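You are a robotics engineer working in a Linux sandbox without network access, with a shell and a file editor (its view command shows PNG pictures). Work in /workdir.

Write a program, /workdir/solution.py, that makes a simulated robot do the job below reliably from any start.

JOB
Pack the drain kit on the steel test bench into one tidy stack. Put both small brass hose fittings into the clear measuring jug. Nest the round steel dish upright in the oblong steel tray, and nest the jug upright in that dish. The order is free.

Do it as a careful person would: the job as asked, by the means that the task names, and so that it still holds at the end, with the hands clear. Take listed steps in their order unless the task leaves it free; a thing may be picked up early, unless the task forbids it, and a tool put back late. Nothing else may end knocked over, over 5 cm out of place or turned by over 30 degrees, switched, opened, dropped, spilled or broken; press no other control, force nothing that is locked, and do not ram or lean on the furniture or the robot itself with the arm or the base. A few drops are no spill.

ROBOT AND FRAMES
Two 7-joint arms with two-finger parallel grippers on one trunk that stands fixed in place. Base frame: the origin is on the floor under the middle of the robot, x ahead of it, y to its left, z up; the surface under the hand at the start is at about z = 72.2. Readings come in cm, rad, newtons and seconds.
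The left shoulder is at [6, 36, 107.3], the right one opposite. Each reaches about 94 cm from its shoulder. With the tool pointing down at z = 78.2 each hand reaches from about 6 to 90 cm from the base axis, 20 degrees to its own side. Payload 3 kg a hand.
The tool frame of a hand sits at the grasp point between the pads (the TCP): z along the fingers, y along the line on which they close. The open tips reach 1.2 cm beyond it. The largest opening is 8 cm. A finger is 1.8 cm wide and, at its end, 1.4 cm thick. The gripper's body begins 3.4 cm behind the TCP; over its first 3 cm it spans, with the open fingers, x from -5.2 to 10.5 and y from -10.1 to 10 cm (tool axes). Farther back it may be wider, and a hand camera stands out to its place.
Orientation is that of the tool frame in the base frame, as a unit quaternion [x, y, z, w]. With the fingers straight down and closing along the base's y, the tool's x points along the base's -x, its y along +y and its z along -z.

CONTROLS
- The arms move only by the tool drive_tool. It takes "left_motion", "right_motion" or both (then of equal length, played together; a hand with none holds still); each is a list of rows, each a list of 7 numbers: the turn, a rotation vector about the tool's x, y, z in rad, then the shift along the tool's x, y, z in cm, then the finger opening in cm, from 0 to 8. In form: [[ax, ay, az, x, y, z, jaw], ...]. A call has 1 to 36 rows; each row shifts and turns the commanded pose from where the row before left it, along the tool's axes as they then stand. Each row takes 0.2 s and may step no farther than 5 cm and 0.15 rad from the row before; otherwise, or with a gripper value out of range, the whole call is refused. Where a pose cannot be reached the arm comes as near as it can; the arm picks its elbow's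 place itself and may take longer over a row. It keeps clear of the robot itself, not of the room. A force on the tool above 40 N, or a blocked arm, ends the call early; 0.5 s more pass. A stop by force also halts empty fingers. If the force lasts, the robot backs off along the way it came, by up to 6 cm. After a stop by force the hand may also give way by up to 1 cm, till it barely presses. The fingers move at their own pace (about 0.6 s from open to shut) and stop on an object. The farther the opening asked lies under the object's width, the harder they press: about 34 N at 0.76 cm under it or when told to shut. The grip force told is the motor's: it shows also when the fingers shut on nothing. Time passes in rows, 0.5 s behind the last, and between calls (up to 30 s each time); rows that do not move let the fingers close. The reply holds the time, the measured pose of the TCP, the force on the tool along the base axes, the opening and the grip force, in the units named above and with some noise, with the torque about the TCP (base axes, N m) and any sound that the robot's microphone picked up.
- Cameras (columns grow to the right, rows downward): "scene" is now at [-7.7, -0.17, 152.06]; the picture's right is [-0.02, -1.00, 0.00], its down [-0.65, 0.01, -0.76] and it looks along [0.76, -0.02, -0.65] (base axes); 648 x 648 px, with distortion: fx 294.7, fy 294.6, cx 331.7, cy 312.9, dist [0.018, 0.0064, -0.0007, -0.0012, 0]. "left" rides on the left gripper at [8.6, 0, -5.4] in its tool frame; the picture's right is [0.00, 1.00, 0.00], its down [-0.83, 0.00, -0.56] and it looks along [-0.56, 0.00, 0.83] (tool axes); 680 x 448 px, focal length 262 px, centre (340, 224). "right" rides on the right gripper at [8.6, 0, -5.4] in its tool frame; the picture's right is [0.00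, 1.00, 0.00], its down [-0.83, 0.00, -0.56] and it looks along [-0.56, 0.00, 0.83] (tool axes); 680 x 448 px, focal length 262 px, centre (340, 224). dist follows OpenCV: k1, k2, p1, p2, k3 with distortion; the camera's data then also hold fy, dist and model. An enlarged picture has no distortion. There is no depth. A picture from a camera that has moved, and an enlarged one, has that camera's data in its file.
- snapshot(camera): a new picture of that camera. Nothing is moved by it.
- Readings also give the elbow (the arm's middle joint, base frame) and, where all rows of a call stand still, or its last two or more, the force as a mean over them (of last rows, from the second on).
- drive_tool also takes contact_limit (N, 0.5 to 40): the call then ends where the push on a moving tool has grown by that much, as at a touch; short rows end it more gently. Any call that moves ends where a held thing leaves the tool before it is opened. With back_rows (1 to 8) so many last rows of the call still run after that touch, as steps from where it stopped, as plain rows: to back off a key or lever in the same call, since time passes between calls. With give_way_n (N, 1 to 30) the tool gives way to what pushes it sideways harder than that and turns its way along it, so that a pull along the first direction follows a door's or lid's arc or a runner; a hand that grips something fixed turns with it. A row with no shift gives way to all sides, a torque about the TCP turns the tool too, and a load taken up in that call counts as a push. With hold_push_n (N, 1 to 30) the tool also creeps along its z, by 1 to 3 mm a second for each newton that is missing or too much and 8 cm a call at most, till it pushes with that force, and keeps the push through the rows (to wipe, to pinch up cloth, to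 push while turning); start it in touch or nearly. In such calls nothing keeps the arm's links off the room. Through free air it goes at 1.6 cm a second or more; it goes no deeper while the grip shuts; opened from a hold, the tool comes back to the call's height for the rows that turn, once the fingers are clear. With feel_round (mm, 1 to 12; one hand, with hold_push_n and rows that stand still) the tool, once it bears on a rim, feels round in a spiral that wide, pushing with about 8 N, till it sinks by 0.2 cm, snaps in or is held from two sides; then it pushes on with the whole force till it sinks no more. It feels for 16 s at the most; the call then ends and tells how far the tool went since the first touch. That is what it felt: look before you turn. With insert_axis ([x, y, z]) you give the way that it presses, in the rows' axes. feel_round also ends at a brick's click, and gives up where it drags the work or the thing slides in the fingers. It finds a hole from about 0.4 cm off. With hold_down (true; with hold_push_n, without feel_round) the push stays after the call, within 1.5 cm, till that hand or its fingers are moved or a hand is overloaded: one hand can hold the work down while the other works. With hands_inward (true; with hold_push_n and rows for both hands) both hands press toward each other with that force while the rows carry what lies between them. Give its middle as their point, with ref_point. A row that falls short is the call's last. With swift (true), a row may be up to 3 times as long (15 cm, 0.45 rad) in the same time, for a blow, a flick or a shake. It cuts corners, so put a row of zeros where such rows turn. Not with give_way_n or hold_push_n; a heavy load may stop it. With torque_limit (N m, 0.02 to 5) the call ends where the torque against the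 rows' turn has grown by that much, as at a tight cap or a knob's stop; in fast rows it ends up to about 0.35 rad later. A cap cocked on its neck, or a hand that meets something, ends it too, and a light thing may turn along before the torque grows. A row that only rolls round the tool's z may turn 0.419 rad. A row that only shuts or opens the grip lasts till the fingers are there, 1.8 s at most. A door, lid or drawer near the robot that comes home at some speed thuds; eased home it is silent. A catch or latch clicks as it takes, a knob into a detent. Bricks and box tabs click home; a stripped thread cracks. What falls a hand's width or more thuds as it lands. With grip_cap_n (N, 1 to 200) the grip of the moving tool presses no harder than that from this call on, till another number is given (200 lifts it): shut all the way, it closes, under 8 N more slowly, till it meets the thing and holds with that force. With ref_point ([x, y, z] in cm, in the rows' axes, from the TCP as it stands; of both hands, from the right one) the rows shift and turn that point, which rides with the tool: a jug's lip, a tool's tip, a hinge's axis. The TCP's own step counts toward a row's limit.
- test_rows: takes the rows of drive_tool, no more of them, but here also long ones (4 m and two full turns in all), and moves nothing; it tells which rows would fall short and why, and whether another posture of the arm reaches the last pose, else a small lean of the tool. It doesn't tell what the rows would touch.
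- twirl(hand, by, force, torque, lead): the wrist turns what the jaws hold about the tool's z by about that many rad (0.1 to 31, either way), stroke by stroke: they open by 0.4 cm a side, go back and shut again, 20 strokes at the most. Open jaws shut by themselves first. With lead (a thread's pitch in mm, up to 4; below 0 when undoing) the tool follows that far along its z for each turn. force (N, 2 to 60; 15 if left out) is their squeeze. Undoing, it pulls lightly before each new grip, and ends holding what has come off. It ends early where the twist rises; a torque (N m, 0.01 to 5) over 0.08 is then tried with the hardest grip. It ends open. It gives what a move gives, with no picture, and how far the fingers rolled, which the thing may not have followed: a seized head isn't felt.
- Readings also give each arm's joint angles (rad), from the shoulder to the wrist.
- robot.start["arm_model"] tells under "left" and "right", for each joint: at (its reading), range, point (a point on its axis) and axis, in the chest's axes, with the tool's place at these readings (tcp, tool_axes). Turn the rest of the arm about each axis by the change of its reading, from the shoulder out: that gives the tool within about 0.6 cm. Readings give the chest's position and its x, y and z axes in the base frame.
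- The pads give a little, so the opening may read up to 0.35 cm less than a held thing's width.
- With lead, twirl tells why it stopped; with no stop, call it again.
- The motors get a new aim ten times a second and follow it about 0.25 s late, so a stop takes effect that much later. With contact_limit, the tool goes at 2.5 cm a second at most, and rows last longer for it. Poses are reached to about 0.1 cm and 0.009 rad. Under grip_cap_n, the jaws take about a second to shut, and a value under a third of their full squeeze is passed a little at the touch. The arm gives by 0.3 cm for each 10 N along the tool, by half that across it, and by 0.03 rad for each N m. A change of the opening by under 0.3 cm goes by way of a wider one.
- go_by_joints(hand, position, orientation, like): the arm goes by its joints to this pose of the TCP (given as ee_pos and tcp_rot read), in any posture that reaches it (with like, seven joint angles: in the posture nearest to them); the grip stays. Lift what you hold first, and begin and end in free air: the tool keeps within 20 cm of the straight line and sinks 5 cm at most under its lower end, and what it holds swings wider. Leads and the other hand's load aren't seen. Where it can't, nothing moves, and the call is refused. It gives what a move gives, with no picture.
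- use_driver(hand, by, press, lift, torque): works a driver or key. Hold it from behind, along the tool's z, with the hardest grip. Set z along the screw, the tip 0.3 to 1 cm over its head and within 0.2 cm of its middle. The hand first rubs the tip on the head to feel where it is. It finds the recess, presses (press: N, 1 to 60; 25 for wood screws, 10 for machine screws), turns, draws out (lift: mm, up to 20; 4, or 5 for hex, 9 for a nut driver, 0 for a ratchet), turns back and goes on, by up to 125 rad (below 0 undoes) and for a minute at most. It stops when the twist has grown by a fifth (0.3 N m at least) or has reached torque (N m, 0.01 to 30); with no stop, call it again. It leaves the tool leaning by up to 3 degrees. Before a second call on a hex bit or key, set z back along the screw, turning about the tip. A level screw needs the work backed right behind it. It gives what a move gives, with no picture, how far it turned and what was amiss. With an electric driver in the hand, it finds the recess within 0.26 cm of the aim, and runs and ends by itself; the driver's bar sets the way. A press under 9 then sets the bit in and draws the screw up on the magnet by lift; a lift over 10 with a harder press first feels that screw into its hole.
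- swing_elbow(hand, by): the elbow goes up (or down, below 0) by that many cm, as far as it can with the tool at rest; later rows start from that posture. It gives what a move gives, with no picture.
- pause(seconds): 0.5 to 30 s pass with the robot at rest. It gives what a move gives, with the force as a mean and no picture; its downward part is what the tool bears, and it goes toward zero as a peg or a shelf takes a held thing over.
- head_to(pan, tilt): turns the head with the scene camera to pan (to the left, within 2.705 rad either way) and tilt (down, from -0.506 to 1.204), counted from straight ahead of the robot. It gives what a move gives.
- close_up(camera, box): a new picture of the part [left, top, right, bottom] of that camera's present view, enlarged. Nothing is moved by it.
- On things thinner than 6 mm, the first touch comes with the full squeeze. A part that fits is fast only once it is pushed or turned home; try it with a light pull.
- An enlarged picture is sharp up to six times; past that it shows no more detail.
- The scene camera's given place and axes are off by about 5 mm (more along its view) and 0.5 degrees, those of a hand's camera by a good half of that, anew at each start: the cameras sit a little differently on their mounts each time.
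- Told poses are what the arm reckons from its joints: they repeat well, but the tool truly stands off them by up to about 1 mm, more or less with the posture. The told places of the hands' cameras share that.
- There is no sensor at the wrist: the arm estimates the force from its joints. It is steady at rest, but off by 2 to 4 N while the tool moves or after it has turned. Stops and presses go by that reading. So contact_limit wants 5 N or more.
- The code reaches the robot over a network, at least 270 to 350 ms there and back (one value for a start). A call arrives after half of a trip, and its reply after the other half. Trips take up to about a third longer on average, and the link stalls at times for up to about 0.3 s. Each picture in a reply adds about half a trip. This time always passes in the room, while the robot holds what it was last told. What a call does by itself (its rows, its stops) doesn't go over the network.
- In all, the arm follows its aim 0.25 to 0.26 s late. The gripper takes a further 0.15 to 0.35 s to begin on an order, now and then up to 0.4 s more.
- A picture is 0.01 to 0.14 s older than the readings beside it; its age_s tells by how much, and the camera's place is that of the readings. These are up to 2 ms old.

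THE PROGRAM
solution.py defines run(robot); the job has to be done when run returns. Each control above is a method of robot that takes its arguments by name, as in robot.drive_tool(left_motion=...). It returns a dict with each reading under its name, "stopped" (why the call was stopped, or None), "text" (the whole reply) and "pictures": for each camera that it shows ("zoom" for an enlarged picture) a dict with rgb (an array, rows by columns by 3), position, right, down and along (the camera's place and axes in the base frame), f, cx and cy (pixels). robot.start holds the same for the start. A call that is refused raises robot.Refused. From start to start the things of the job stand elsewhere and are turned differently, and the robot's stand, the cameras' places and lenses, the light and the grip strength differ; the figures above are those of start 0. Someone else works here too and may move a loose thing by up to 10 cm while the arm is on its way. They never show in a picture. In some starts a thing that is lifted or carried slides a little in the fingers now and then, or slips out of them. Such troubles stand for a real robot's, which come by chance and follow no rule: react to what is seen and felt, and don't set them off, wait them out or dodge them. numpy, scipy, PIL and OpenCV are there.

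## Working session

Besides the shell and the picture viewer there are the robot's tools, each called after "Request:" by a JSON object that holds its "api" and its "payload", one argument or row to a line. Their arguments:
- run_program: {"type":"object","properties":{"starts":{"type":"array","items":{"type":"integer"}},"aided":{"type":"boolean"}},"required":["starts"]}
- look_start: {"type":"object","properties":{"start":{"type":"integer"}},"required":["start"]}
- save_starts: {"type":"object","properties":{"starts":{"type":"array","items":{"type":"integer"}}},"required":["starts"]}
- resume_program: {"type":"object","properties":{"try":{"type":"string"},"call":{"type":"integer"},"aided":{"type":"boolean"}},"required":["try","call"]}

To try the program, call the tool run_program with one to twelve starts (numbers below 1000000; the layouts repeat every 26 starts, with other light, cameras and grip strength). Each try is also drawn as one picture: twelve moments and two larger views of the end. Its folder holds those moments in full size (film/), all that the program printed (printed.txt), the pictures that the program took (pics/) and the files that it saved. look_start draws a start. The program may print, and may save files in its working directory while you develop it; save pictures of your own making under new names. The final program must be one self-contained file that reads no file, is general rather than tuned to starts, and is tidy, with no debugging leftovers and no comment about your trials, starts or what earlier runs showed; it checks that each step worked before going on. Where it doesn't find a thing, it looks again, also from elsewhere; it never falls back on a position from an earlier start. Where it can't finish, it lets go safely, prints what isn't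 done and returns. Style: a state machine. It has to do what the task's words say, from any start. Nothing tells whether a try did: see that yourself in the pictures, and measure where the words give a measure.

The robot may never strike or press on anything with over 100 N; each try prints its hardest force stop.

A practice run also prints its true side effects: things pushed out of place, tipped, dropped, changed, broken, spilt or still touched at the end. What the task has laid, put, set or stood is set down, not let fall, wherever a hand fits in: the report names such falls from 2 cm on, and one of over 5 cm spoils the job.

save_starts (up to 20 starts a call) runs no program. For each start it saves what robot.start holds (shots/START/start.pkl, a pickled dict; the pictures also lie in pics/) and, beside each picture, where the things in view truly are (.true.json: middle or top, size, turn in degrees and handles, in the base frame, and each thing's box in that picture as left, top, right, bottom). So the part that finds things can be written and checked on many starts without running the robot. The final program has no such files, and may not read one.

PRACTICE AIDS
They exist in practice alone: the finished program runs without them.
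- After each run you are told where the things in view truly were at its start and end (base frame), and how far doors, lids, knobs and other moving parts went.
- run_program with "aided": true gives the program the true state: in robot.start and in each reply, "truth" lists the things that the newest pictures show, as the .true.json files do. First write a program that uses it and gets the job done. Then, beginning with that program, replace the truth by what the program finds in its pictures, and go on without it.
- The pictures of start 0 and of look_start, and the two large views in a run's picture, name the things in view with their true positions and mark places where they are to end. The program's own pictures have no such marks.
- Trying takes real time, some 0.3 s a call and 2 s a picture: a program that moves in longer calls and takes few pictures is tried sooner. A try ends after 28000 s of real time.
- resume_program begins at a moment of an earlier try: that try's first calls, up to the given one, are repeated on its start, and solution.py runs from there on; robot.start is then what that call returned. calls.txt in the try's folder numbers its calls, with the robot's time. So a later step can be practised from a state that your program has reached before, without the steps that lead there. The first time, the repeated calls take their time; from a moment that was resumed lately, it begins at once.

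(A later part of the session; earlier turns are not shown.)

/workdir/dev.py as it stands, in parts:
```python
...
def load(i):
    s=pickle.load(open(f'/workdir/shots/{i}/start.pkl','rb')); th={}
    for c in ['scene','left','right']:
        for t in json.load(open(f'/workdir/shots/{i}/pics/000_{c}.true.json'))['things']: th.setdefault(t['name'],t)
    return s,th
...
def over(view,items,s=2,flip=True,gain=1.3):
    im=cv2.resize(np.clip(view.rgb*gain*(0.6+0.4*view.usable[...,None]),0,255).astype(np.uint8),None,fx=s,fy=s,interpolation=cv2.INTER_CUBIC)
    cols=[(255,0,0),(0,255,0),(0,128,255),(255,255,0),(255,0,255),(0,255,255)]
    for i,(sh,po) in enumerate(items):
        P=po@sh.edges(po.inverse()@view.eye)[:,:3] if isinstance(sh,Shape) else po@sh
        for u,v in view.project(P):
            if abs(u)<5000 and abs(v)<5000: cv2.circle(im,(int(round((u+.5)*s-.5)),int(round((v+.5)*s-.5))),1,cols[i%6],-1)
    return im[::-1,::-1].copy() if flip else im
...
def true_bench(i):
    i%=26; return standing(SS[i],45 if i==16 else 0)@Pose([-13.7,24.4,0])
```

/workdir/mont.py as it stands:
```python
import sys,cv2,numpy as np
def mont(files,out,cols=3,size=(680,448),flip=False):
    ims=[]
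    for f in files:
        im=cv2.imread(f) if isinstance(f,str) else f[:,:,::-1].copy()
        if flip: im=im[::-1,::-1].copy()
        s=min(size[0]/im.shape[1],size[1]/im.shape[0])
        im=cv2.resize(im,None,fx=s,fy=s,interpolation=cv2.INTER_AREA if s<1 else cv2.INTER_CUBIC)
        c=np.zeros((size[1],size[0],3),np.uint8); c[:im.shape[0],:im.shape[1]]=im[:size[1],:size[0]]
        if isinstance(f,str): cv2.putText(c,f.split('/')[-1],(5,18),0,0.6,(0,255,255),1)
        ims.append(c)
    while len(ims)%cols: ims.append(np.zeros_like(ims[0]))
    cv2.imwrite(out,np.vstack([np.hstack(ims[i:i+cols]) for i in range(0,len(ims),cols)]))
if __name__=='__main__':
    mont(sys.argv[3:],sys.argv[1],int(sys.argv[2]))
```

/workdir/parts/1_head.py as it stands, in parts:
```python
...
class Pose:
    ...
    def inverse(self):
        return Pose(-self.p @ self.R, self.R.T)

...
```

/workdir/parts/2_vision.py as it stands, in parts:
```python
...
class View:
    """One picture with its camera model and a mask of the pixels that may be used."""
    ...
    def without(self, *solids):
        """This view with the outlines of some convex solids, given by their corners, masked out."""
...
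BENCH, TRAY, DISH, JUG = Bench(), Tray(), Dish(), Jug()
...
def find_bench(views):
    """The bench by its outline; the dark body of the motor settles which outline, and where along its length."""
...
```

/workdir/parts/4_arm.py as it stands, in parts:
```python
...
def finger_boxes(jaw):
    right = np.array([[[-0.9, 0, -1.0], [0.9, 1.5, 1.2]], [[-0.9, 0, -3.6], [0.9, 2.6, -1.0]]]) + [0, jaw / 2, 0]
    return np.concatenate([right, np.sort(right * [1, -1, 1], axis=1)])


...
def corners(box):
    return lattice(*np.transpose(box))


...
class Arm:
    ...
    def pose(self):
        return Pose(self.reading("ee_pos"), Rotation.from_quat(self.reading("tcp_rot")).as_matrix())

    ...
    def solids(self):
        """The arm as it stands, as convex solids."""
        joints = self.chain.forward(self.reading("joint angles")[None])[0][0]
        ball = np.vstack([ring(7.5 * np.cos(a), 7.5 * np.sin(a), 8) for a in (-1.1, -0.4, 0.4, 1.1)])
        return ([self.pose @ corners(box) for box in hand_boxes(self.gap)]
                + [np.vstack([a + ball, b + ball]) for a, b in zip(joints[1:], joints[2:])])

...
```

Request:
{"api": "run_program", "payload": {
  "starts": [0,1,2,4,5,6,7,8,9,10,11,12],
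  "aided": true
}}

```text
start 0: the program ran to its end; ended at 14 s after 8 calls; force stops 0; side effects: none; picture: runs/020_start0/film.png
truly, at the start (base frame, cm): brass hose nipple middle [58.5, -46.9, 73.9], turned -159.0 degrees; jug top [57.0, -8.8, 72.6], turned -86.0 degrees; brass hose union middle [60.6, 14.2, 73.7], turned 102.0 degrees; steel parts dish middle [80.8, 35.2, 74.3], turned 6.0 degrees; drip tray top [83.9, 17.3, 72.6], turned 89.0 degrees; measuring jug middle [57.1, -10.3, 79.4], turned -86.0 degrees; parts dish top [80.8, 35.2, 73.6], turned 6.0 degrees
truly, at the end (base frame, cm): brass hose nipple middle [58.5, -46.9, 73.9], turned -159.0 degrees; jug top [57.0, -8.8, 72.6], turned -86.0 degrees; brass hose union middle [60.6, 14.2, 73.7], turned 102.0 degrees; steel parts dish middle [80.8, 35.2, 74.3], turned 6.0 degrees; drip tray top [83.9, 17.3, 72.6], turned 89.0 degrees; measuring jug middle [57.1, -10.3, 79.4], turned -86.0 degrees; parts dish top [80.8, 35.2, 73.6], turned 6.0 degrees; motor shaft middle [62.8, -59.4, 83.5], turned to 0.0 degrees (shut 0.0, open 360.0)
truly, parts that move: motor shaft turns from 0 (shut) to 360 (open) degrees: 0 at the start, 0 to 0 on the way, 0 at the end

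start 1: the program ran to its end; ended at 14 s after 8 calls; force stops 0; side effects: none; picture: runs/020_start1/film.png
truly, at the start (base frame, cm): brass hose nipple middle [69.0, -39.7, 73.9], turned -22.0 degrees; jug top [67.0, -25.5, 72.6], turned -90.0 degrees; brass hose union middle [64.9, -5.2, 73.7], turned 141.0 degrees; steel parts dish middle [82.3, 13.0, 74.3], turned 83.0 degrees; drip tray top [80.0, -8.5, 72.6], turned -90.0 degrees; measuring jug middle [67.0, -27.0, 79.4], turned -90.0 degrees; parts dish top [82.3, 13.0, 73.6], turned 83.0 degrees; motor shaft middle [67.8, -59.4, 83.5], turned to 0.0 degrees (shut 0.0, open 360.0)
truly, at the end (base frame, cm): brass hose nipple middle [69.0, -39.7, 73.9], turned -22.0 degrees; jug top [67.0, -25.5, 72.6], turned -90.0 degrees; brass hose union middle [64.9, -5.2, 73.7], turned 141.0 degrees; steel parts dish middle [82.3, 13.0, 74.3], turned 83.0 degrees; drip tray top [80.0, -8.5, 72.6], turned -90.0 degrees; measuring jug middle [67.0, -27.0, 79.4], turned -90.0 degrees; parts dish top [82.3, 13.0, 73.6], turned 83.0 degrees; motor shaft middle [67.8, -59.4, 83.5], turned to 0.0 degrees (shut 0.0, open 360.0)
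truly, parts that move: motor shaft turns from 0 (shut) to 360 (open) degrees: 0 at the start, 0 to 0 on the way, 0 at the end

start 2: the program ran to its end; ended at 15 s after 8 calls; force stops 0; side effects: none; picture: runs/020_start2/film.png
truly, at the start (base frame, cm): brass hose nipple middle [66.0, -37.1, 73.9], turned -134.0 degrees; jug top [67.2, -7.2, 72.6], turned 177.0 degrees; brass hose union middle [62.7, 14.7, 73.7], turned 87.0 degrees; steel parts dish middle [66.9, 31.7, 74.3], turned -16.0 degrees; drip tray top [91.5, 21.9, 72.6], turned 175.0 degrees; measuring jug middle [65.7, -7.1, 79.4], turned 177.0 degrees; parts dish top [66.9, 31.7, 73.6], turned -16.0 degrees; motor shaft middle [67.8, -39.4, 83.5], turned to 0.0 degrees (shut 0.0, open 360.0)
truly, at the end (base frame, cm): brass hose nipple middle [66.0, -37.1, 73.9], turned -134.0 degrees; jug top [67.2, -7.2, 72.6], turned 177.0 degrees; brass hose union middle [62.7, 14.7, 73.7], turned 87.0 degrees; steel parts dish middle [66.9, 31.7, 74.3], turned -16.0 degrees; drip tray top [91.5, 21.9, 72.6], turned 175.0 degrees; measuring jug middle [65.7, -7.1, 79.4], turned 177.0 degrees; parts dish top [66.9, 31.7, 73.6], turned -16.0 degrees; motor shaft middle [67.8, -39.4, 83.5], turned to 0.0 degrees (shut 0.0, open 360.0)
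truly, parts that move: motor shaft turns from 0 (shut) to 360 (open) degrees: 0 at the start, 0 to 0 on the way, 0 at the end

start 4: the program ran to its end; ended at 14 s after 8 calls; force stops 0; side effects: none; picture: runs/020_start4/film.png
truly, at the start (base frame, cm): brass hose nipple middle [71.0, -39.3, 73.9], turned -87.0 degrees; jug top [62.3, -27.2, 72.6], turned 86.0 degrees; brass hose union middle [62.0, -4.8, 73.7], turned -90.0 degrees; steel parts dish middle [86.8, 26.9, 74.3], turned -5.0 degrees; drip tray top [90.4, 3.3, 72.6], turned 51.0 degrees; measuring jug middle [62.4, -25.8, 79.4], turned 86.0 degrees; parts dish top [86.8, 26.9, 73.6], turned -5.0 degrees; motor shaft middle [67.8, -54.4, 83.5], turned to 0.0 degrees (shut 0.0, open 360.0)
truly, at the end (base frame, cm): brass hose nipple middle [71.0, -39.3, 73.9], turned -87.0 degrees; jug top [62.3, -27.2, 72.6], turned 86.0 degrees; brass hose union middle [62.0, -4.8, 73.7], turned -90.0 degrees; steel parts dish middle [86.8, 26.9, 74.3], turned -5.0 degrees; drip tray top [90.4, 3.3, 72.6], turned 51.0 degrees; measuring jug middle [62.4, -25.8, 79.4], turned 86.0 degrees; parts dish top [86.8, 26.9, 73.6], turned -5.0 degrees; motor shaft middle [67.8, -54.4, 83.5], turned to 0.0 degrees (shut 0.0, open 360.0)
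truly, parts that move: motor shaft turns from 0 (shut) to 360 (open) degrees: 0 at the start, 0 to 0 on the way, 0 at the end

start 5: the program ran to its end; ended at 14 s after 8 calls; force stops 0; side effects: none; picture: runs/020_start5/film.png
truly, at the start (base frame, cm): brass hose nipple middle [57.5, -26.4, 73.9], turned 133.0 degrees; jug top [57.0, -4.3, 72.6], turned -90.0 degrees; brass hose union middle [50.6, 14.9, 73.7], turned 129.0 degrees; steel parts dish middle [81.3, 39.2, 74.3], turned -55.0 degrees; drip tray top [65.5, 14.0, 72.6], turned 73.0 degrees; measuring jug middle [57.0, -5.8, 79.4], turned -90.0 degrees; parts dish top [81.3, 39.2, 73.6], turned -55.0 degrees; speed dial of the drive middle [97.5, -39.6, 113.9], turned to 0.0 degrees (shut 0.0, open 240.0); stop key of the drive middle [97.5, -41.2, 118.9], slid to -0.0 (shut 0.0, open 0.4); motor shaft middle [57.8, -39.4, 83.5], turned to 0.0 degrees (shut 0.0, open 360.0); drive isolator middle [98.6, 8.9, 120.9], turned to 0.0 degrees (shut 0.0, open 90.0)
truly, at the end (base frame, cm): brass hose nipple middle [57.5, -26.4, 73.9], turned 133.0 degrees; jug top [57.0, -4.3, 72.6], turned -90.0 degrees; brass hose union middle [50.6, 14.9, 73.7], turned 129.0 degrees; steel parts dish middle [81.3, 39.2, 74.3], turned -55.0 degrees; drip tray top [65.5, 14.0, 72.6], turned 73.0 degrees; measuring jug middle [57.0, -5.8, 79.4], turned -90.0 degrees; parts dish top [81.3, 39.2, 73.6], turned -55.0 degrees; motor shaft middle [57.8, -39.4, 83.5], turned to 0.0 degrees (shut 0.0, open 360.0); steel drip tray middle [65.5, 14.0, 73.9], turned 73.0 degrees
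truly, parts that move: speed dial of the drive turns from 0 (shut) to 240 (open) degrees: 0 at the start, 0 to 0 on the way, 0 at the end; stop key of the drive slides from 0 (shut) to 4 (open) mm: -0 at the start, -0 to -0 on the way, -0 at the end; motor shaft turns from 0 (shut) to 360 (open) degrees: 0 at the start, 0 to 0 on the way, 0 at the end; drive isolator turns from 0 (shut) to 90 (open) degrees: 0 at the start, 0 to 0 on the way, 0 at the end

start 6: the program ran to its end; ended at 13 s after 8 calls; force stops 0; side effects: none; picture: runs/020_start6/film.png
truly, at the start (base frame, cm): brass hose nipple middle [67.3, -35.3, 73.9], turned 43.0 degrees; jug top [51.9, -10.6, 72.6], turned -90.0 degrees; brass hose union middle [52.4, 15.0, 73.7], turned 179.0 degrees; steel parts dish middle [57.7, 31.2, 74.3], turned -59.0 degrees; drip tray top [81.6, 16.3, 72.6], turned 46.0 degrees; measuring jug middle [51.9, -12.1, 79.4], turned -90.0 degrees; parts dish top [57.7, 31.2, 73.6], turned -59.0 degrees
truly, at the end (base frame, cm): brass hose nipple middle [67.3, -35.3, 73.9], turned 43.0 degrees; brass hose union middle [52.4, 15.0, 73.7], turned 179.0 degrees; steel parts dish middle [57.7, 31.2, 74.3], turned -59.0 degrees; drip tray top [81.6, 16.3, 72.6], turned 46.0 degrees; measuring jug middle [51.9, -12.1, 79.4], turned -90.0 degrees; parts dish top [57.7, 31.2, 73.6], turned -59.0 degrees; motor shaft middle [57.8, -59.4, 83.5], turned to 0.0 degrees (shut 0.0, open 360.0)
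truly, parts that move: motor shaft turns from 0 (shut) to 360 (open) degrees: 0 at the start, 0 to 0 on the way, 0 at the end

start 7: the program ran to its end; ended at 14 s after 8 calls; force stops 0; side effects: none; picture: runs/020_start7/film.png
truly, at the start (base frame, cm): brass hose nipple middle [56.3, -24.6, 73.9], turned 149.0 degrees; jug top [58.5, -12.7, 72.6], turned 88.0 degrees; brass hose union middle [59.6, 5.0, 73.7], turned 29.0 degrees; steel parts dish middle [75.2, 33.2, 74.3], turned -30.0 degrees; drip tray top [78.4, 5.0, 72.6], turned 103.0 degrees; measuring jug middle [58.6, -11.3, 79.4], turned 88.0 degrees; parts dish top [75.2, 33.2, 73.6], turned -30.0 degrees
truly, at the end (base frame, cm): brass hose nipple middle [56.3, -24.6, 73.9], turned 149.0 degrees; jug top [58.5, -12.7, 72.6], turned 88.0 degrees; brass hose union middle [59.6, 5.0, 73.7], turned 29.0 degrees; steel parts dish middle [75.2, 33.2, 74.3], turned -30.0 degrees; drip tray top [78.4, 5.0, 72.6], turned 103.0 degrees; measuring jug middle [58.6, -11.3, 79.4], turned 88.0 degrees; parts dish top [75.2, 33.2, 73.6], turned -30.0 degrees; motor shaft middle [62.8, -54.4, 83.5], turned to 0.0 degrees (shut 0.0, open 360.0)
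truly, parts that move: motor shaft turns from 0 (shut) to 360 (open) degrees: 0 at the start, 0 to 0 on the way, 0 at the end

start 8: the program ran to its end; ended at 13 s after 8 calls; force stops 0; side effects: none; picture: runs/020_start8/film.png
truly, at the start (base frame, cm): brass hose nipple middle [47.5, -46.1, 73.9], turned -98.0 degrees; jug top [52.3, -19.5, 72.6], turned -101.0 degrees; brass hose union middle [67.0, -5.7, 73.7], turned 65.0 degrees; steel parts dish middle [52.2, 8.4, 74.3], turned 170.0 degrees; drip tray top [83.9, 0.0, 72.6], turned 133.0 degrees; measuring jug middle [52.0, -20.9, 79.4], turned -101.0 degrees; parts dish top [52.2, 8.4, 73.6], turned 170.0 degrees; motor shaft middle [57.8, -59.4, 83.5], turned to 0.0 degrees (shut 0.0, open 360.0)
truly, at the end (base frame, cm): brass hose nipple middle [47.5, -46.1, 73.9], turned -98.0 degrees; jug top [52.3, -19.5, 72.6], turned -101.0 degrees; brass hose union middle [67.0, -5.7, 73.7], turned 65.0 degrees; steel parts dish middle [52.2, 8.4, 74.3], turned 170.0 degrees; drip tray top [83.9, 0.0, 72.6], turned 133.0 degrees; measuring jug middle [52.0, -20.9, 79.4], turned -101.0 degrees; parts dish top [52.2, 8.4, 73.6], turned 170.0 degrees; motor shaft middle [57.8, -59.4, 83.5], turned to 0.0 degrees (shut 0.0, open 360.0)
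truly, parts that move: motor shaft turns from 0 (shut) to 360 (open) degrees: 0 at the start, 0 to 0 on the way, 0 at the end

start 9: the program ran to its end; ended at 15 s after 8 calls; force stops 0; side effects: none; picture: runs/020_start9/film.png
truly, at the start (base frame, cm): brass hose nipple middle [55.3, -36.4, 73.9], turned -104.0 degrees; jug top [57.4, -1.2, 72.6], turned -35.0 degrees; brass hose union middle [60.0, 19.9, 73.7], turned -145.0 degrees; steel parts dish middle [58.6, 42.3, 74.3], turned 34.0 degrees; drip tray top [84.1, 28.0, 72.6], turned -13.0 degrees; measuring jug middle [58.6, -2.1, 79.4], turned -35.0 degrees; parts dish top [58.6, 42.3, 73.6], turned 34.0 degrees; drive isolator middle [103.6, -1.1, 120.9], turned to 0.0 degrees (shut 0.0, open 90.0)
truly, at the end (base frame, cm): brass hose nipple middle [55.3, -36.4, 73.9], turned -104.0 degrees; jug top [57.4, -1.2, 72.6], turned -35.0 degrees; brass hose union middle [60.0, 19.9, 73.7], turned -145.0 degrees; steel parts dish middle [58.6, 42.3, 74.3], turned 34.0 degrees; drip tray top [84.1, 28.0, 72.6], turned -13.0 degrees; measuring jug middle [58.6, -2.1, 79.4], turned -35.0 degrees; parts dish top [58.6, 42.3, 73.6], turned 34.0 degrees; motor shaft middle [62.8, -49.4, 83.5], turned to 0.0 degrees (shut 0.0, open 360.0)
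truly, parts that move: drive isolator turns from 0 (shut) to 90 (open) degrees: 0 at the start, 0 to 0 on the way, 0 at the end; motor shaft turns from 0 (shut) to 360 (open) degrees: 0 at the start, 0 to 0 on the way, 0 at the end

start 10: the program ran to its end; ended at 15 s after 8 calls; force stops 0; side effects: none; picture: runs/020_start10/film.png
truly, at the start (base frame, cm): brass hose nipple middle [53.5, -46.8, 73.9], turned 111.0 degrees; jug top [60.2, -10.8, 72.6], turned 93.0 degrees; brass hose union middle [62.6, 8.8, 73.7], turned 167.0 degrees; steel parts dish middle [64.7, 42.2, 74.3], turned -37.0 degrees; drip tray top [83.1, 14.1, 72.6], turned -67.0 degrees; measuring jug middle [60.1, -9.4, 79.4], turned 93.0 degrees; parts dish top [64.7, 42.2, 73.6], turned -37.0 degrees; motor shaft middle [62.8, -49.4, 83.5], turned to 0.0 degrees (shut 0.0, open 360.0); black spray gun middle [80.3, -17.1, 73.8], turned -80.0 degrees
truly, at the end (base frame, cm): brass hose nipple middle [53.5, -46.8, 73.9], turned 111.0 degrees; jug top [60.2, -10.8, 72.6], turned 93.0 degrees; brass hose union middle [62.6, 8.8, 73.7], turned 167.0 degrees; steel parts dish middle [64.7, 42.2, 74.3], turned -37.0 degrees; drip tray top [83.1, 14.1, 72.6], turned -67.0 degrees; measuring jug middle [60.1, -9.4, 79.4], turned 93.0 degrees; parts dish top [64.7, 42.2, 73.6], turned -37.0 degrees; motor shaft middle [62.8, -49.4, 83.5], turned to 0.0 degrees (shut 0.0, open 360.0)
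truly, parts that move: motor shaft turns from 0 (shut) to 360 (open) degrees: 0 at the start, 0 to 0 on the way, 0 at the end

start 11: the program ran to its end; ended at 14 s after 8 calls; force stops 0; side effects: none; picture: runs/020_start11/film.png
truly, at the start (base frame, cm): brass hose nipple middle [53.3, -34.8, 73.9], turned -86.0 degrees; jug top [56.8, -16.5, 72.6], turned 14.0 degrees; brass hose union middle [73.9, 15.9, 73.7], turned 51.0 degrees; steel parts dish middle [57.0, 25.3, 74.3], turned -7.0 degrees; drip tray top [88.3, 15.8, 72.6], turned 16.0 degrees; measuring jug middle [58.2, -16.2, 79.4], turned 14.0 degrees; parts dish top [57.0, 25.3, 73.6], turned -7.0 degrees
truly, at the end (base frame, cm): brass hose nipple middle [53.3, -34.8, 73.9], turned -86.0 degrees; jug top [56.8, -16.5, 72.6], turned 14.0 degrees; brass hose union middle [73.9, 15.9, 73.7], turned 51.0 degrees; steel parts dish middle [57.0, 25.3, 74.3], turned -7.0 degrees; drip tray top [88.3, 15.8, 72.6], turned 16.0 degrees; measuring jug middle [58.2, -16.2, 79.4], turned 14.0 degrees; parts dish top [57.0, 25.3, 73.6], turned -7.0 degrees; motor shaft middle [62.8, -54.4, 83.5], turned to 0.0 degrees (shut 0.0, open 360.0)
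truly, parts that move: motor shaft turns from 0 (shut) to 360 (open) degrees: 0 at the start, 0 to 0 on the way, 0 at the end

start 12: the program ran to its end; ended at 14 s after 8 calls; force stops 0; side effects: none; picture: runs/020_start12/film.png
truly, at the start (base frame, cm): brass hose nipple middle [60.3, -19.5, 73.9], turned -150.0 degrees; jug top [59.3, -2.9, 72.6], turned -105.0 degrees; brass hose union middle [72.8, 13.3, 73.7], turned 175.0 degrees; steel parts dish middle [76.8, 39.5, 74.3], turned 74.0 degrees; drip tray top [85.2, 16.6, 72.6], turned 170.0 degrees; measuring jug middle [58.9, -4.3, 79.4], turned -105.0 degrees; parts dish top [76.8, 39.5, 73.6], turned 74.0 degrees
truly, at the end (base frame, cm): brass hose nipple middle [60.3, -19.5, 73.9], turned -150.0 degrees; jug top [59.3, -2.9, 72.6], turned -105.0 degrees; brass hose union middle [72.8, 13.3, 73.7], turned 175.0 degrees; steel parts dish middle [76.8, 39.5, 74.3], turned 74.0 degrees; drip tray top [85.2, 16.6, 72.6], turned 170.0 degrees; measuring jug middle [58.9, -4.3, 79.4], turned -105.0 degrees; parts dish top [76.8, 39.5, 73.6], turned 74.0 degrees; motor shaft middle [62.8, -49.4, 83.5], turned to 0.0 degrees (shut 0.0, open 360.0)
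truly, parts that move: motor shaft turns from 0 (shut) to 360 (open) degrees: 0 at the start, 0 to 0 on the way, 0 at the end
```

Request:
{"api": "run_program", "payload": {
  "starts": [13,14,15,17,18,19,20,21,22,23,24,25],
  "aided": true
}}

```text
start 13: the program ran to its end; ended at 13 s after 8 calls; force stops 0; side effects: none; picture: runs/021_start13/film.png
truly, at the start (base frame, cm): brass hose nipple middle [60.1, -34.0, 73.9], turned -142.0 degrees; jug top [60.7, -11.3, 72.6], turned 98.0 degrees; brass hose union middle [61.2, 22.4, 73.7], turned -180.0 degrees; steel parts dish middle [85.7, 40.0, 74.3], turned 103.0 degrees; drip tray top [61.7, 33.9, 72.6], turned 98.0 degrees; measuring jug middle [60.5, -9.9, 79.4], turned 98.0 degrees; parts dish top [85.7, 40.0, 73.6], turned 103.0 degrees; motor shaft middle [62.8, -54.4, 83.5], turned to 0.0 degrees (shut 0.0, open 360.0)
truly, at the end (base frame, cm): brass hose nipple middle [60.1, -34.0, 73.9], turned -142.0 degrees; jug top [60.7, -11.3, 72.6], turned 98.0 degrees; brass hose union middle [61.2, 22.4, 73.7], turned -180.0 degrees; steel parts dish middle [85.7, 40.0, 74.3], turned 103.0 degrees; drip tray top [61.7, 33.9, 72.6], turned 98.0 degrees; measuring jug middle [60.5, -9.9, 79.4], turned 98.0 degrees; parts dish top [85.7, 40.0, 73.6], turned 103.0 degrees; motor shaft middle [62.8, -54.4, 83.5], turned to 0.0 degrees (shut 0.0, open 360.0); steel drip tray middle [61.7, 33.9, 73.9], turned 98.0 degrees
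truly, parts that move: motor shaft turns from 0 (shut) to 360 (open) degrees: 0 at the start, 0 to 0 on the way, 0 at the end

start 14: the program ran to its end; ended at 13 s after 8 calls; force stops 0; side effects: none; picture: runs/021_start14/film.png
truly, at the start (base frame, cm): brass hose nipple middle [79.5, -19.3, 73.9], turned 84.0 degrees; jug top [63.3, -11.0, 72.6], turned -63.0 degrees; brass hose union middle [69.7, 25.0, 73.7], turned 42.0 degrees; steel parts dish middle [66.9, 39.4, 74.3], turned 10.0 degrees; drip tray top [87.5, 24.6, 72.6], turned -71.0 degrees; measuring jug middle [64.0, -12.3, 79.4], turned -63.0 degrees; parts dish top [66.9, 39.4, 73.6], turned 10.0 degrees; motor shaft middle [67.8, -54.4, 83.5], turned to 0.0 degrees (shut 0.0, open 360.0)
truly, at the end (base frame, cm): brass hose nipple middle [79.5, -19.3, 73.9], turned 84.0 degrees; jug top [63.3, -11.0, 72.6], turned -63.0 degrees; brass hose union middle [69.7, 25.0, 73.7], turned 42.0 degrees; steel parts dish middle [66.9, 39.4, 74.3], turned 10.0 degrees; drip tray top [87.5, 24.6, 72.6], turned -71.0 degrees; measuring jug middle [64.0, -12.3, 79.4], turned -63.0 degrees; parts dish top [66.9, 39.4, 73.6], turned 10.0 degrees; motor shaft middle [67.8, -54.4, 83.5], turned to 0.0 degrees (shut 0.0, open 360.0)
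truly, parts that move: motor shaft turns from 0 (shut) to 360 (open) degrees: 0 at the start, 0 to 0 on the way, 0 at the end

start 15: the program ran to its end; ended at 13 s after 8 calls; force stops 0; side effects: none; picture: runs/021_start15/film.png
truly, at the start (base frame, cm): brass hose nipple middle [62.0, -32.4, 73.9], turned 116.0 degrees; jug top [67.0, -2.9, 72.6], turned -90.0 degrees; brass hose union middle [70.0, 12.4, 73.7], turned -25.0 degrees; steel parts dish middle [89.6, 33.8, 74.3], turned 177.0 degrees; drip tray top [85.2, 17.1, 72.6], turned -88.0 degrees; measuring jug middle [67.0, -4.4, 79.4], turned -90.0 degrees; parts dish top [89.6, 33.8, 73.6], turned 177.0 degrees
truly, at the end (base frame, cm): brass hose nipple middle [62.0, -32.4, 73.9], turned 116.0 degrees; jug top [67.0, -2.9, 72.6], turned -90.0 degrees; brass hose union middle [70.0, 12.4, 73.7], turned -25.0 degrees; steel parts dish middle [89.6, 33.8, 74.3], turned 177.0 degrees; drip tray top [85.2, 17.1, 72.6], turned -88.0 degrees; measuring jug middle [67.0, -4.4, 79.4], turned -90.0 degrees; parts dish top [89.6, 33.8, 73.6], turned 177.0 degrees; motor shaft middle [67.8, -59.4, 83.5], turned to 0.0 degrees (shut 0.0, open 360.0)
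truly, parts that move: motor shaft turns from 0 (shut) to 360 (open) degrees: 0 at the start, 0 to 0 on the way, 0 at the end

start 17: the program ran to its end; ended at 14 s after 8 calls; force stops 0; side effects: none; picture: runs/021_start17/film.png
truly, at the start (base frame, cm): brass hose nipple middle [49.8, -38.2, 73.9], turned 106.0 degrees; jug top [53.0, -3.7, 72.6], turned -50.0 degrees; brass hose union middle [53.3, 20.8, 73.7], turned 85.0 degrees; steel parts dish middle [54.5, 39.2, 74.3], turned 15.0 degrees; drip tray top [81.4, 26.3, 72.6], turned 112.0 degrees; measuring jug middle [53.9, -4.8, 79.4], turned -50.0 degrees; parts dish top [54.5, 39.2, 73.6], turned 15.0 degrees; black spray gun middle [75.3, -1.8, 73.8], turned -80.0 degrees
truly, at the end (base frame, cm): brass hose nipple middle [49.8, -38.2, 73.9], turned 106.0 degrees; jug top [53.0, -3.7, 72.6], turned -50.0 degrees; brass hose union middle [53.3, 20.8, 73.7], turned 85.0 degrees; steel parts dish middle [54.5, 39.2, 74.3], turned 15.0 degrees; drip tray top [81.4, 26.3, 72.6], turned 112.0 degrees; measuring jug middle [53.9, -4.8, 79.4], turned -50.0 degrees; parts dish top [54.5, 39.2, 73.6], turned 15.0 degrees; motor shaft middle [57.8, -54.4, 83.5], turned to 0.0 degrees (shut 0.0, open 360.0)
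truly, parts that move: motor shaft turns from 0 (shut) to 360 (open) degrees: 0 at the start, 0 to 0 on the way, 0 at the end

start 18: the program ran to its end; ended at 15 s after 8 calls; force stops 0; side effects: none; picture: runs/021_start18/film.png
truly, at the start (base frame, cm): brass hose nipple middle [59.5, -37.4, 73.9], turned -137.0 degrees; jug top [62.0, -8.5, 72.6], turned -90.0 degrees; brass hose union middle [61.1, 6.9, 73.7], turned 85.0 degrees; steel parts dish middle [64.2, 20.8, 74.3], turned -178.0 degrees; drip tray top [85.7, 25.6, 72.6], turned -64.0 degrees; measuring jug middle [62.0, -10.0, 79.4], turned -90.0 degrees; parts dish top [64.2, 20.8, 73.6], turned -178.0 degrees
truly, at the end (base frame, cm): brass hose nipple middle [59.5, -37.4, 73.9], turned -137.0 degrees; jug top [62.0, -8.5, 72.6], turned -90.0 degrees; brass hose union middle [61.1, 6.9, 73.7], turned 85.0 degrees; steel parts dish middle [64.2, 20.8, 74.3], turned -178.0 degrees; drip tray top [85.7, 25.6, 72.6], turned -64.0 degrees; measuring jug middle [62.0, -10.0, 79.4], turned -90.0 degrees; parts dish top [64.2, 20.8, 73.6], turned -178.0 degrees; motor shaft middle [62.8, -59.4, 83.5], turned to 0.0 degrees (shut 0.0, open 360.0)
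truly, parts that move: motor shaft turns from 0 (shut) to 360 (open) degrees: 0 at the start, 0 to 0 on the way, 0 at the end

start 19: the program ran to its end; ended at 13 s after 8 calls; force stops 0; side effects: none; picture: runs/021_start19/film.png
truly, at the start (base frame, cm): brass hose nipple middle [55.0, -48.3, 73.9], turned -117.0 degrees; jug top [61.5, -7.1, 72.6], turned -173.0 degrees; brass hose union middle [62.4, 11.7, 73.7], turned 3.0 degrees; steel parts dish middle [58.9, 32.5, 74.3], turned 107.0 degrees; drip tray top [84.4, 20.0, 72.6], turned 42.0 degrees; measuring jug middle [60.0, -7.3, 79.4], turned -173.0 degrees; parts dish top [58.9, 32.5, 73.6], turned 107.0 degrees; drive isolator middle [103.6, -11.1, 120.9], turned to 0.0 degrees (shut 0.0, open 90.0)
truly, at the end (base frame, cm): brass hose nipple middle [55.0, -48.3, 73.9], turned -117.0 degrees; jug top [61.5, -7.1, 72.6], turned -173.0 degrees; brass hose union middle [62.4, 11.7, 73.7], turned 3.0 degrees; steel parts dish middle [58.9, 32.5, 74.3], turned 107.0 degrees; drip tray top [84.4, 20.0, 72.6], turned 42.0 degrees; measuring jug middle [60.0, -7.3, 79.4], turned -173.0 degrees; parts dish top [58.9, 32.5, 73.6], turned 107.0 degrees; motor shaft middle [62.8, -59.4, 83.5], turned to 0.0 degrees (shut 0.0, open 360.0)
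truly, parts that move: drive isolator turns from 0 (shut) to 90 (open) degrees: 0 at the start, 0 to 0 on the way, 0 at the end; motor shaft turns from 0 (shut) to 360 (open) degrees: 0 at the start, 0 to 0 on the way, 0 at the end

start 20: the program ran to its end; ended at 13 s after 8 calls; force stops 0; side effects: none; picture: runs/021_start20/film.png
truly, at the start (base frame, cm): brass hose nipple middle [74.1, -26.7, 73.9], turned -35.0 degrees; jug top [63.3, -13.5, 72.6], turned 18.0 degrees; brass hose union middle [67.0, 14.0, 73.7], turned 64.0 degrees; steel parts dish middle [86.3, 31.6, 74.3], turned 19.0 degrees; drip tray top [85.0, 12.5, 72.6], turned 81.0 degrees; measuring jug middle [64.7, -13.1, 79.4], turned 18.0 degrees; parts dish top [86.3, 31.6, 73.6], turned 19.0 degrees
truly, at the end (base frame, cm): brass hose nipple middle [74.1, -26.7, 73.9], turned -35.0 degrees; jug top [63.3, -13.5, 72.6], turned 18.0 degrees; brass hose union middle [67.0, 14.0, 73.7], turned 64.0 degrees; steel parts dish middle [86.3, 31.6, 74.3], turned 19.0 degrees; drip tray top [85.0, 12.5, 72.6], turned 81.0 degrees; measuring jug middle [64.7, -13.1, 79.4], turned 18.0 degrees; parts dish top [86.3, 31.6, 73.6], turned 19.0 degrees; motor shaft middle [67.8, -59.4, 83.5], turned to 0.0 degrees (shut 0.0, open 360.0); steel drip tray middle [85.0, 12.5, 73.9], turned 81.0 degrees
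truly, parts that move: motor shaft turns from 0 (shut) to 360 (open) degrees: 0 at the start, 0 to 0 on the way, 0 at the end

start 21: the program ran to its end; ended at 13 s after 8 calls; force stops 0; side effects: none; picture: runs/021_start21/film.png
truly, at the start (base frame, cm): brass hose nipple middle [52.8, -26.3, 73.9], turned 55.0 degrees; jug top [56.1, -4.7, 72.6], turned 88.0 degrees; brass hose union middle [50.9, 22.3, 73.7], turned 44.0 degrees; steel parts dish middle [55.3, 35.7, 74.3], turned -108.0 degrees; drip tray top [81.7, 27.0, 72.6], turned -76.0 degrees; measuring jug middle [56.1, -3.2, 79.4], turned 88.0 degrees; parts dish top [55.3, 35.7, 73.6], turned -108.0 degrees; drive isolator middle [98.6, -1.1, 120.9], turned to 0.0 degrees (shut 0.0, open 90.0)
truly, at the end (base frame, cm): brass hose nipple middle [52.8, -26.3, 73.9], turned 55.0 degrees; jug top [56.1, -4.7, 72.6], turned 88.0 degrees; brass hose union middle [50.9, 22.3, 73.7], turned 44.0 degrees; steel parts dish middle [55.3, 35.7, 74.3], turned -108.0 degrees; drip tray top [81.7, 27.0, 72.6], turned -76.0 degrees; measuring jug middle [56.1, -3.2, 79.4], turned 88.0 degrees; parts dish top [55.3, 35.7, 73.6], turned -108.0 degrees; motor shaft middle [57.8, -49.4, 83.5], turned to 0.0 degrees (shut 0.0, open 360.0)
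truly, parts that move: drive isolator turns from 0 (shut) to 90 (open) degrees: 0 at the start, 0 to 0 on the way, 0 at the end; motor shaft turns from 0 (shut) to 360 (open) degrees: 0 at the start, 0 to 0 on the way, 0 at the end

start 22: the program ran to its end; ended at 13 s after 8 calls; force stops 0; side effects: none; picture: runs/021_start22/film.png
truly, at the start (base frame, cm): brass hose nipple middle [69.1, -29.1, 73.9], turned -67.0 degrees; jug top [64.3, -1.8, 72.6], turned 96.0 degrees; brass hose union middle [62.5, 26.5, 73.7], turned 178.0 degrees; steel parts dish middle [82.0, 37.9, 74.3], turned -46.0 degrees; drip tray top [80.0, 19.7, 72.6], turned -90.0 degrees; measuring jug middle [64.1, -0.3, 79.4], turned 96.0 degrees; parts dish top [82.0, 37.9, 73.6], turned -46.0 degrees
truly, at the end (base frame, cm): brass hose nipple middle [69.1, -29.1, 73.9], turned -67.0 degrees; jug top [64.3, -1.8, 72.6], turned 96.0 degrees; brass hose union middle [62.5, 26.5, 73.7], turned 178.0 degrees; steel parts dish middle [82.0, 37.9, 74.3], turned -46.0 degrees; drip tray top [80.0, 19.7, 72.6], turned -90.0 degrees; measuring jug middle [64.1, -0.3, 79.4], turned 96.0 degrees; parts dish top [82.0, 37.9, 73.6], turned -46.0 degrees; motor shaft middle [67.8, -54.4, 83.5], turned to 0.0 degrees (shut 0.0, open 360.0); steel drip tray middle [80.0, 19.7, 73.9], turned -90.0 degrees
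truly, parts that move: motor shaft turns from 0 (shut) to 360 (open) degrees: 0 at the start, 0 to 0 on the way, 0 at the end

start 23: the program ran to its end; ended at 12 s after 8 calls; force stops 0; side effects: none; picture: runs/021_start23/film.png
truly, at the start (base frame, cm): brass hose nipple middle [45.2, -49.4, 73.9], turned -143.0 degrees; jug top [46.4, -15.3, 72.6], turned 106.0 degrees; brass hose union middle [47.9, 7.1, 73.7], turned 108.0 degrees; steel parts dish middle [54.3, 38.2, 74.3], turned 49.0 degrees; drip tray top [71.4, 14.7, 72.6], turned -123.0 degrees; measuring jug middle [46.0, -13.9, 79.4], turned 106.0 degrees; parts dish top [54.3, 38.2, 73.6], turned 49.0 degrees; black spray gun middle [65.3, -17.3, 73.8], turned -80.0 degrees; motor shaft middle [47.8, -49.4, 83.5], turned to 0.0 degrees (shut 0.0, open 360.0); drive isolator middle [88.6, -1.1, 120.9], turned to 0.0 degrees (shut 0.0, open 90.0); black filter housing middle [82.0, -11.9, 76.6], turned -90.0 degrees; steel drip tray middle [71.4, 14.7, 73.9], turned -123.0 degrees
truly, at the end (base frame, cm): brass hose nipple middle [45.2, -49.4, 73.9], turned -143.0 degrees; jug top [46.4, -15.3, 72.6], turned 106.0 degrees; brass hose union middle [47.9, 7.1, 73.7], turned 108.0 degrees; steel parts dish middle [54.3, 38.2, 74.3], turned 49.0 degrees; drip tray top [71.4, 14.7, 72.6], turned -123.0 degrees; measuring jug middle [46.0, -13.9, 79.4], turned 106.0 degrees; parts dish top [54.3, 38.2, 73.6], turned 49.0 degrees; motor shaft middle [47.8, -49.4, 83.5], turned to 0.0 degrees (shut 0.0, open 360.0)
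truly, parts that move: motor shaft turns from 0 (shut) to 360 (open) degrees: 0 at the start, 0 to 0 on the way, 0 at the end; drive isolator turns from 0 (shut) to 90 (open) degrees: 0 at the start, 0 to 0 on the way, 0 at the end

start 24: the program ran to its end; ended at 13 s after 8 calls; force stops 0; side effects: none; picture: runs/021_start24/film.png
truly, at the start (base frame, cm): brass hose nipple middle [59.3, -50.8, 73.9], turned -23.0 degrees; jug top [61.0, -29.4, 72.6], turned 95.0 degrees; brass hose union middle [72.8, 4.3, 73.7], turned 87.0 degrees; steel parts dish middle [76.4, 37.4, 74.3], turned -79.0 degrees; drip tray top [90.4, 5.1, 72.6], turned -107.0 degrees; measuring jug middle [60.9, -28.0, 79.4], turned 95.0 degrees; parts dish top [76.4, 37.4, 73.6], turned -79.0 degrees; motor shaft middle [67.8, -54.4, 83.5], turned to 0.0 degrees (shut 0.0, open 360.0)
truly, at the end (base frame, cm): brass hose nipple middle [59.3, -50.8, 73.9], turned -23.0 degrees; jug top [61.0, -29.4, 72.6], turned 95.0 degrees; brass hose union middle [72.8, 4.3, 73.7], turned 87.0 degrees; steel parts dish middle [76.4, 37.4, 74.3], turned -79.0 degrees; drip tray top [90.4, 5.1, 72.6], turned -107.0 degrees; measuring jug middle [60.9, -28.0, 79.4], turned 95.0 degrees; parts dish top [76.4, 37.4, 73.6], turned -79.0 degrees; motor shaft middle [67.8, -54.4, 83.5], turned to 0.0 degrees (shut 0.0, open 360.0)
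truly, parts that move: motor shaft turns from 0 (shut) to 360 (open) degrees: 0 at the start, 0 to 0 on the way, 0 at the end

start 25: the program ran to its end; ended at 13 s after 8 calls; force stops 0; side effects: none; picture: runs/021_start25/film.png
truly, at the start (base frame, cm): brass hose nipple middle [65.1, -23.0, 73.9], turned 117.0 degrees; jug top [56.4, -2.4, 72.6], turned -100.0 degrees; brass hose union middle [56.2, 20.4, 73.7], turned -154.0 degrees; steel parts dish middle [81.3, 39.7, 74.3], turned 37.0 degrees; drip tray top [82.1, 15.5, 72.6], turned 82.0 degrees; measuring jug middle [56.2, -3.9, 79.4], turned -100.0 degrees; parts dish top [81.3, 39.7, 73.6], turned 37.0 degrees
truly, at the end (base frame, cm): brass hose nipple middle [65.1, -23.0, 73.9], turned 117.0 degrees; jug top [56.4, -2.4, 72.6], turned -100.0 degrees; brass hose union middle [56.2, 20.4, 73.7], turned -154.0 degrees; steel parts dish middle [81.3, 39.7, 74.3], turned 37.0 degrees; drip tray top [82.1, 15.5, 72.6], turned 82.0 degrees; measuring jug middle [56.2, -3.9, 79.4], turned -100.0 degrees; parts dish top [81.3, 39.7, 73.6], turned 37.0 degrees; motor shaft middle [62.8, -49.4, 83.5], turned to 0.0 degrees (shut 0.0, open 360.0)
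truly, parts that move: motor shaft turns from 0 (shut) to 360 (open) degrees: 0 at the start, 0 to 0 on the way, 0 at the end
```

```bash
cd /workdir && cat >> dev.py <<'E'
class FakeLink:
    def __init__(s,r): s.readings=r
def masked(p,r,cam):
    arms=[Arm(FakeLink(r),h) for h in('left','right')]
    sol=[]
    for a in arms: sol+= [a.pose@corners(b) for b in finger_boxes(a.gap)] if a.side==cam else a.solids()
    return View(p).without(*sol)
def survey(i):
    d=pickle.load(open(glob.glob(f'/workdir/runs/0[12][019]_start{i}/survey.pkl')[0],'rb')); s,th=load(i)
    V={k:masked(x['pic'],x['r'],k) for k,x in d.items()}
    for c in('left','right','scene'): V['0'+c]=masked(s['pictures'][c],s,c)
    return V,th
E
cat > t6.py <<'E'
from dev import *
for i in range(26):
    V,th=survey(i); tb=true_bench(i); o=[]
    for keys in (['scene'],['scene','0left','0right'],['scene','left','right']):
        ms=find_bench([V[k] for k in keys]); ms.sort(key=lambda m:-m[0]); e=tb.inverse()@ms[0][1].pose
        o.append(f"{e.p[:2]} {e.yaw:.1f}".ljust(22))
    print(i,*o)
V,th=survey(16); mont([over(V[k],[(BENCH,true_bench(16))],1,k in('left','right')) for k in('scene','left','right')],'v/a.png',3,(648,648))
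E
time python3 t6.py
```

```text
0 [-59.92  40.29] -0.1   [-0.7  0.6] 0.1        [-0.59  0.79] -0.2    
1 [-2.6   3.86] 0.1      [-0.9   0.75] -0.1     [-0.64  0.68] -0.1    
2 [-2.11  0.56] -0.2     [-0.5   0.39] 0.0      [-0.56  0.53] -0.1    
3 [9.07 2.27] 0.2        [ 6.   48.97] -0.3     [-0.28 37.87] -0.2    
4 [-3.51  4.  ] -0.4     [-0.38  0.78] -0.1     [-0.39  0.82] -0.3    
5 [-0.53  0.23] 0.3      [-0.65 15.18] 0.2      [-0.53  9.6 ] 0.3     
6 [-2.39  4.88] 0.5      [-0.33  1.17] 0.2      [-0.41  1.05] 0.2     
7 [-3.25  3.79] 0.5      [-0.36 -0.22] 0.1      [-0.31 -0.3 ] 0.2     
8 [-59.8   45.89] -0.4   [-0.28  6.13] 0.0      [-0.25  0.37] 0.0     
9 [-4.    4.78] 0.6      [-0.67  0.82] -0.2     [-0.63  0.74] 0.1     
10 [-2.21  3.23] -0.0     [-0.34 -0.16] 0.3      [-0.35 -0.53] 0.4     
11 [-4.27  3.98] -0.6     [-1.45  4.95] -1.0     [-0.51  9.26] -0.1    
12 [-57.76  49.49] 0.1    [-0.17  0.59] -0.1     [-0.02  0.29] 0.1     
13 [-2.07  4.4 ] 0.8      [-0.57  2.1 ] -0.1     [-0.57  1.27] -0.2    
14 [-3.49  2.23] -0.2     [-0.63  0.42] 0.1      [-0.41  0.53] -0.0    
15 [-3.27  6.62] 0.1      [-0.76  2.36] 0.0      [-0.47  2.28] 0.0     
16 [49.09  7.2 ] -105.4   [ 0.37 -0.87] 0.3      [-0.38  0.59] -0.1    
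17 [-59.31  37.53] 0.5    [0.17 0.79] -0.0       [-0.19  0.56] -0.2    
18 [-3.97  0.18] 0.1      [-0.58  0.21] 0.1      [-0.59  0.07] 0.1     
19 [-2.99  4.29] -0.2     [0.06 0.21] 0.0        [-0.2   0.02] 0.3     
20 [-58.51  68.82] -1.3   [-0.9  0.6] -0.1       [-0.58  0.48] -0.2    
21 [-3.42  5.02] -0.1     [-0.58  0.86] -0.4     [-0.67  0.91] -0.4    
22 [-39.58  66.77] -0.1   [-0.56  0.38] -0.1     [-0.28  0.46] -0.3    
23 [0.12 1.02] 0.5        [0.37 0.95] 0.1        [-0.21  0.95] 0.0     
24 [-2.11  7.99] -0.4     [-8.67 27.91] -0.6     [-0.32  0.9 ] 0.0     
25 [-3.86  0.28] -0.1     [-0.87  0.2 ] 0.1      [-0.64  0.13] -0.1    
real	3m28.510s
user	3m13.821s
sys	0m2.923s
```

View /workdir/v/a.png

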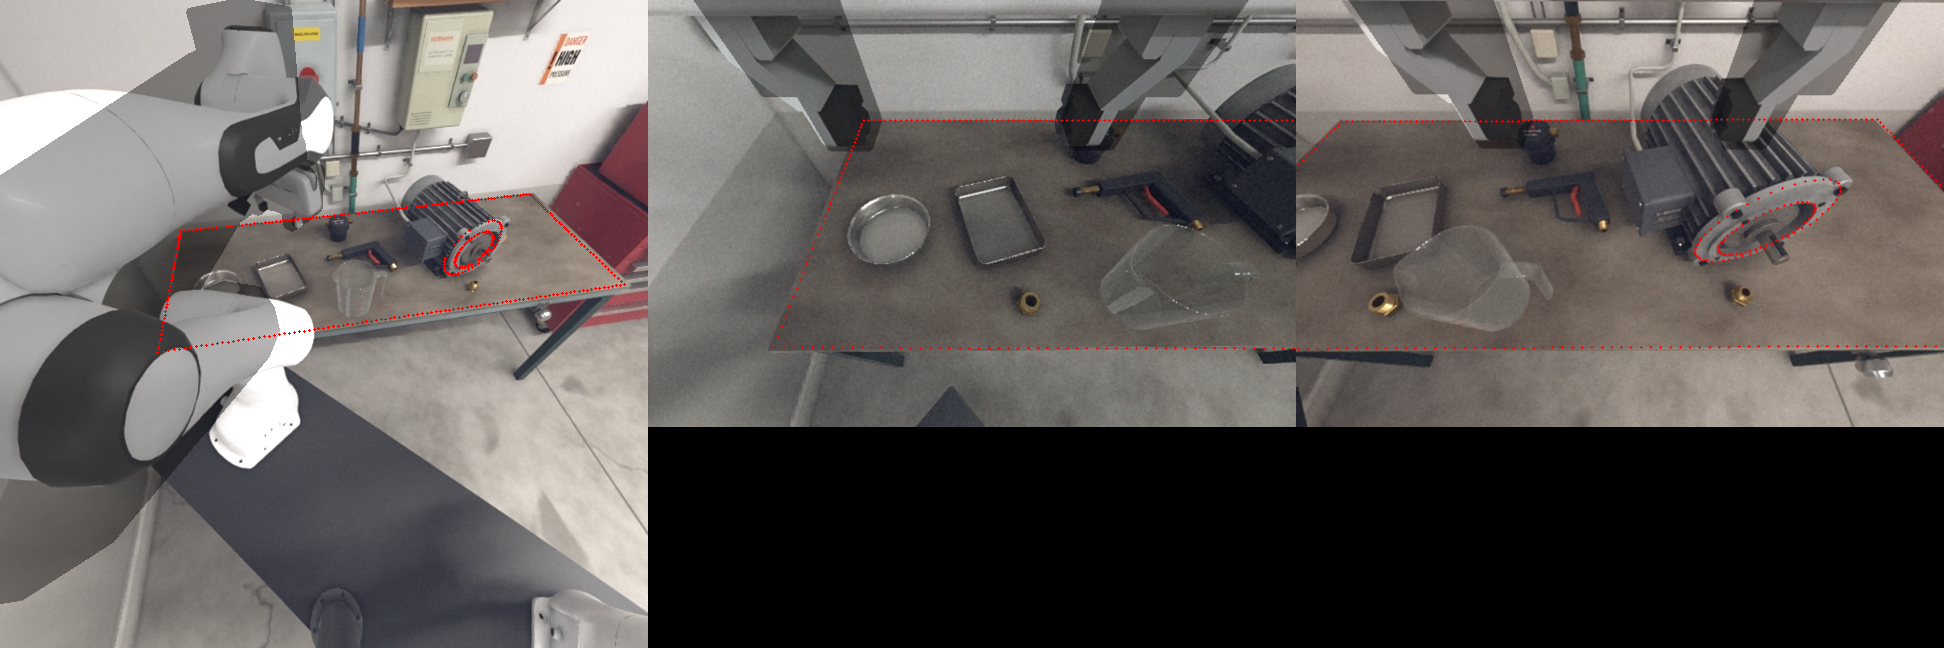

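```bash
cd /workdir && cat > /tmp/b.py <<'E'
from dev import *
ims=[]
for i in(3,5,11,24):
    V,th=survey(i)
    for k in('scene','0left','left','right'):
        v=V[k]; c=cv2.GaussianBlur(v.rgb,None,1.5)+8
        w=np.log(c[...,0]/c[...,2]); w=w-np.median(w)
        im=cv2.applyColorMap(np.clip(128+w*600,0,255).astype(np.uint8),cv2.COLORMAP_JET)[:,:,::-1]
        ims.append(im if k=='scene' else im[::-1,::-1])
mont(ims,'v/a.png',4,(420,330))
E
python3 /tmp/b.py
```

```text
(no output)
```

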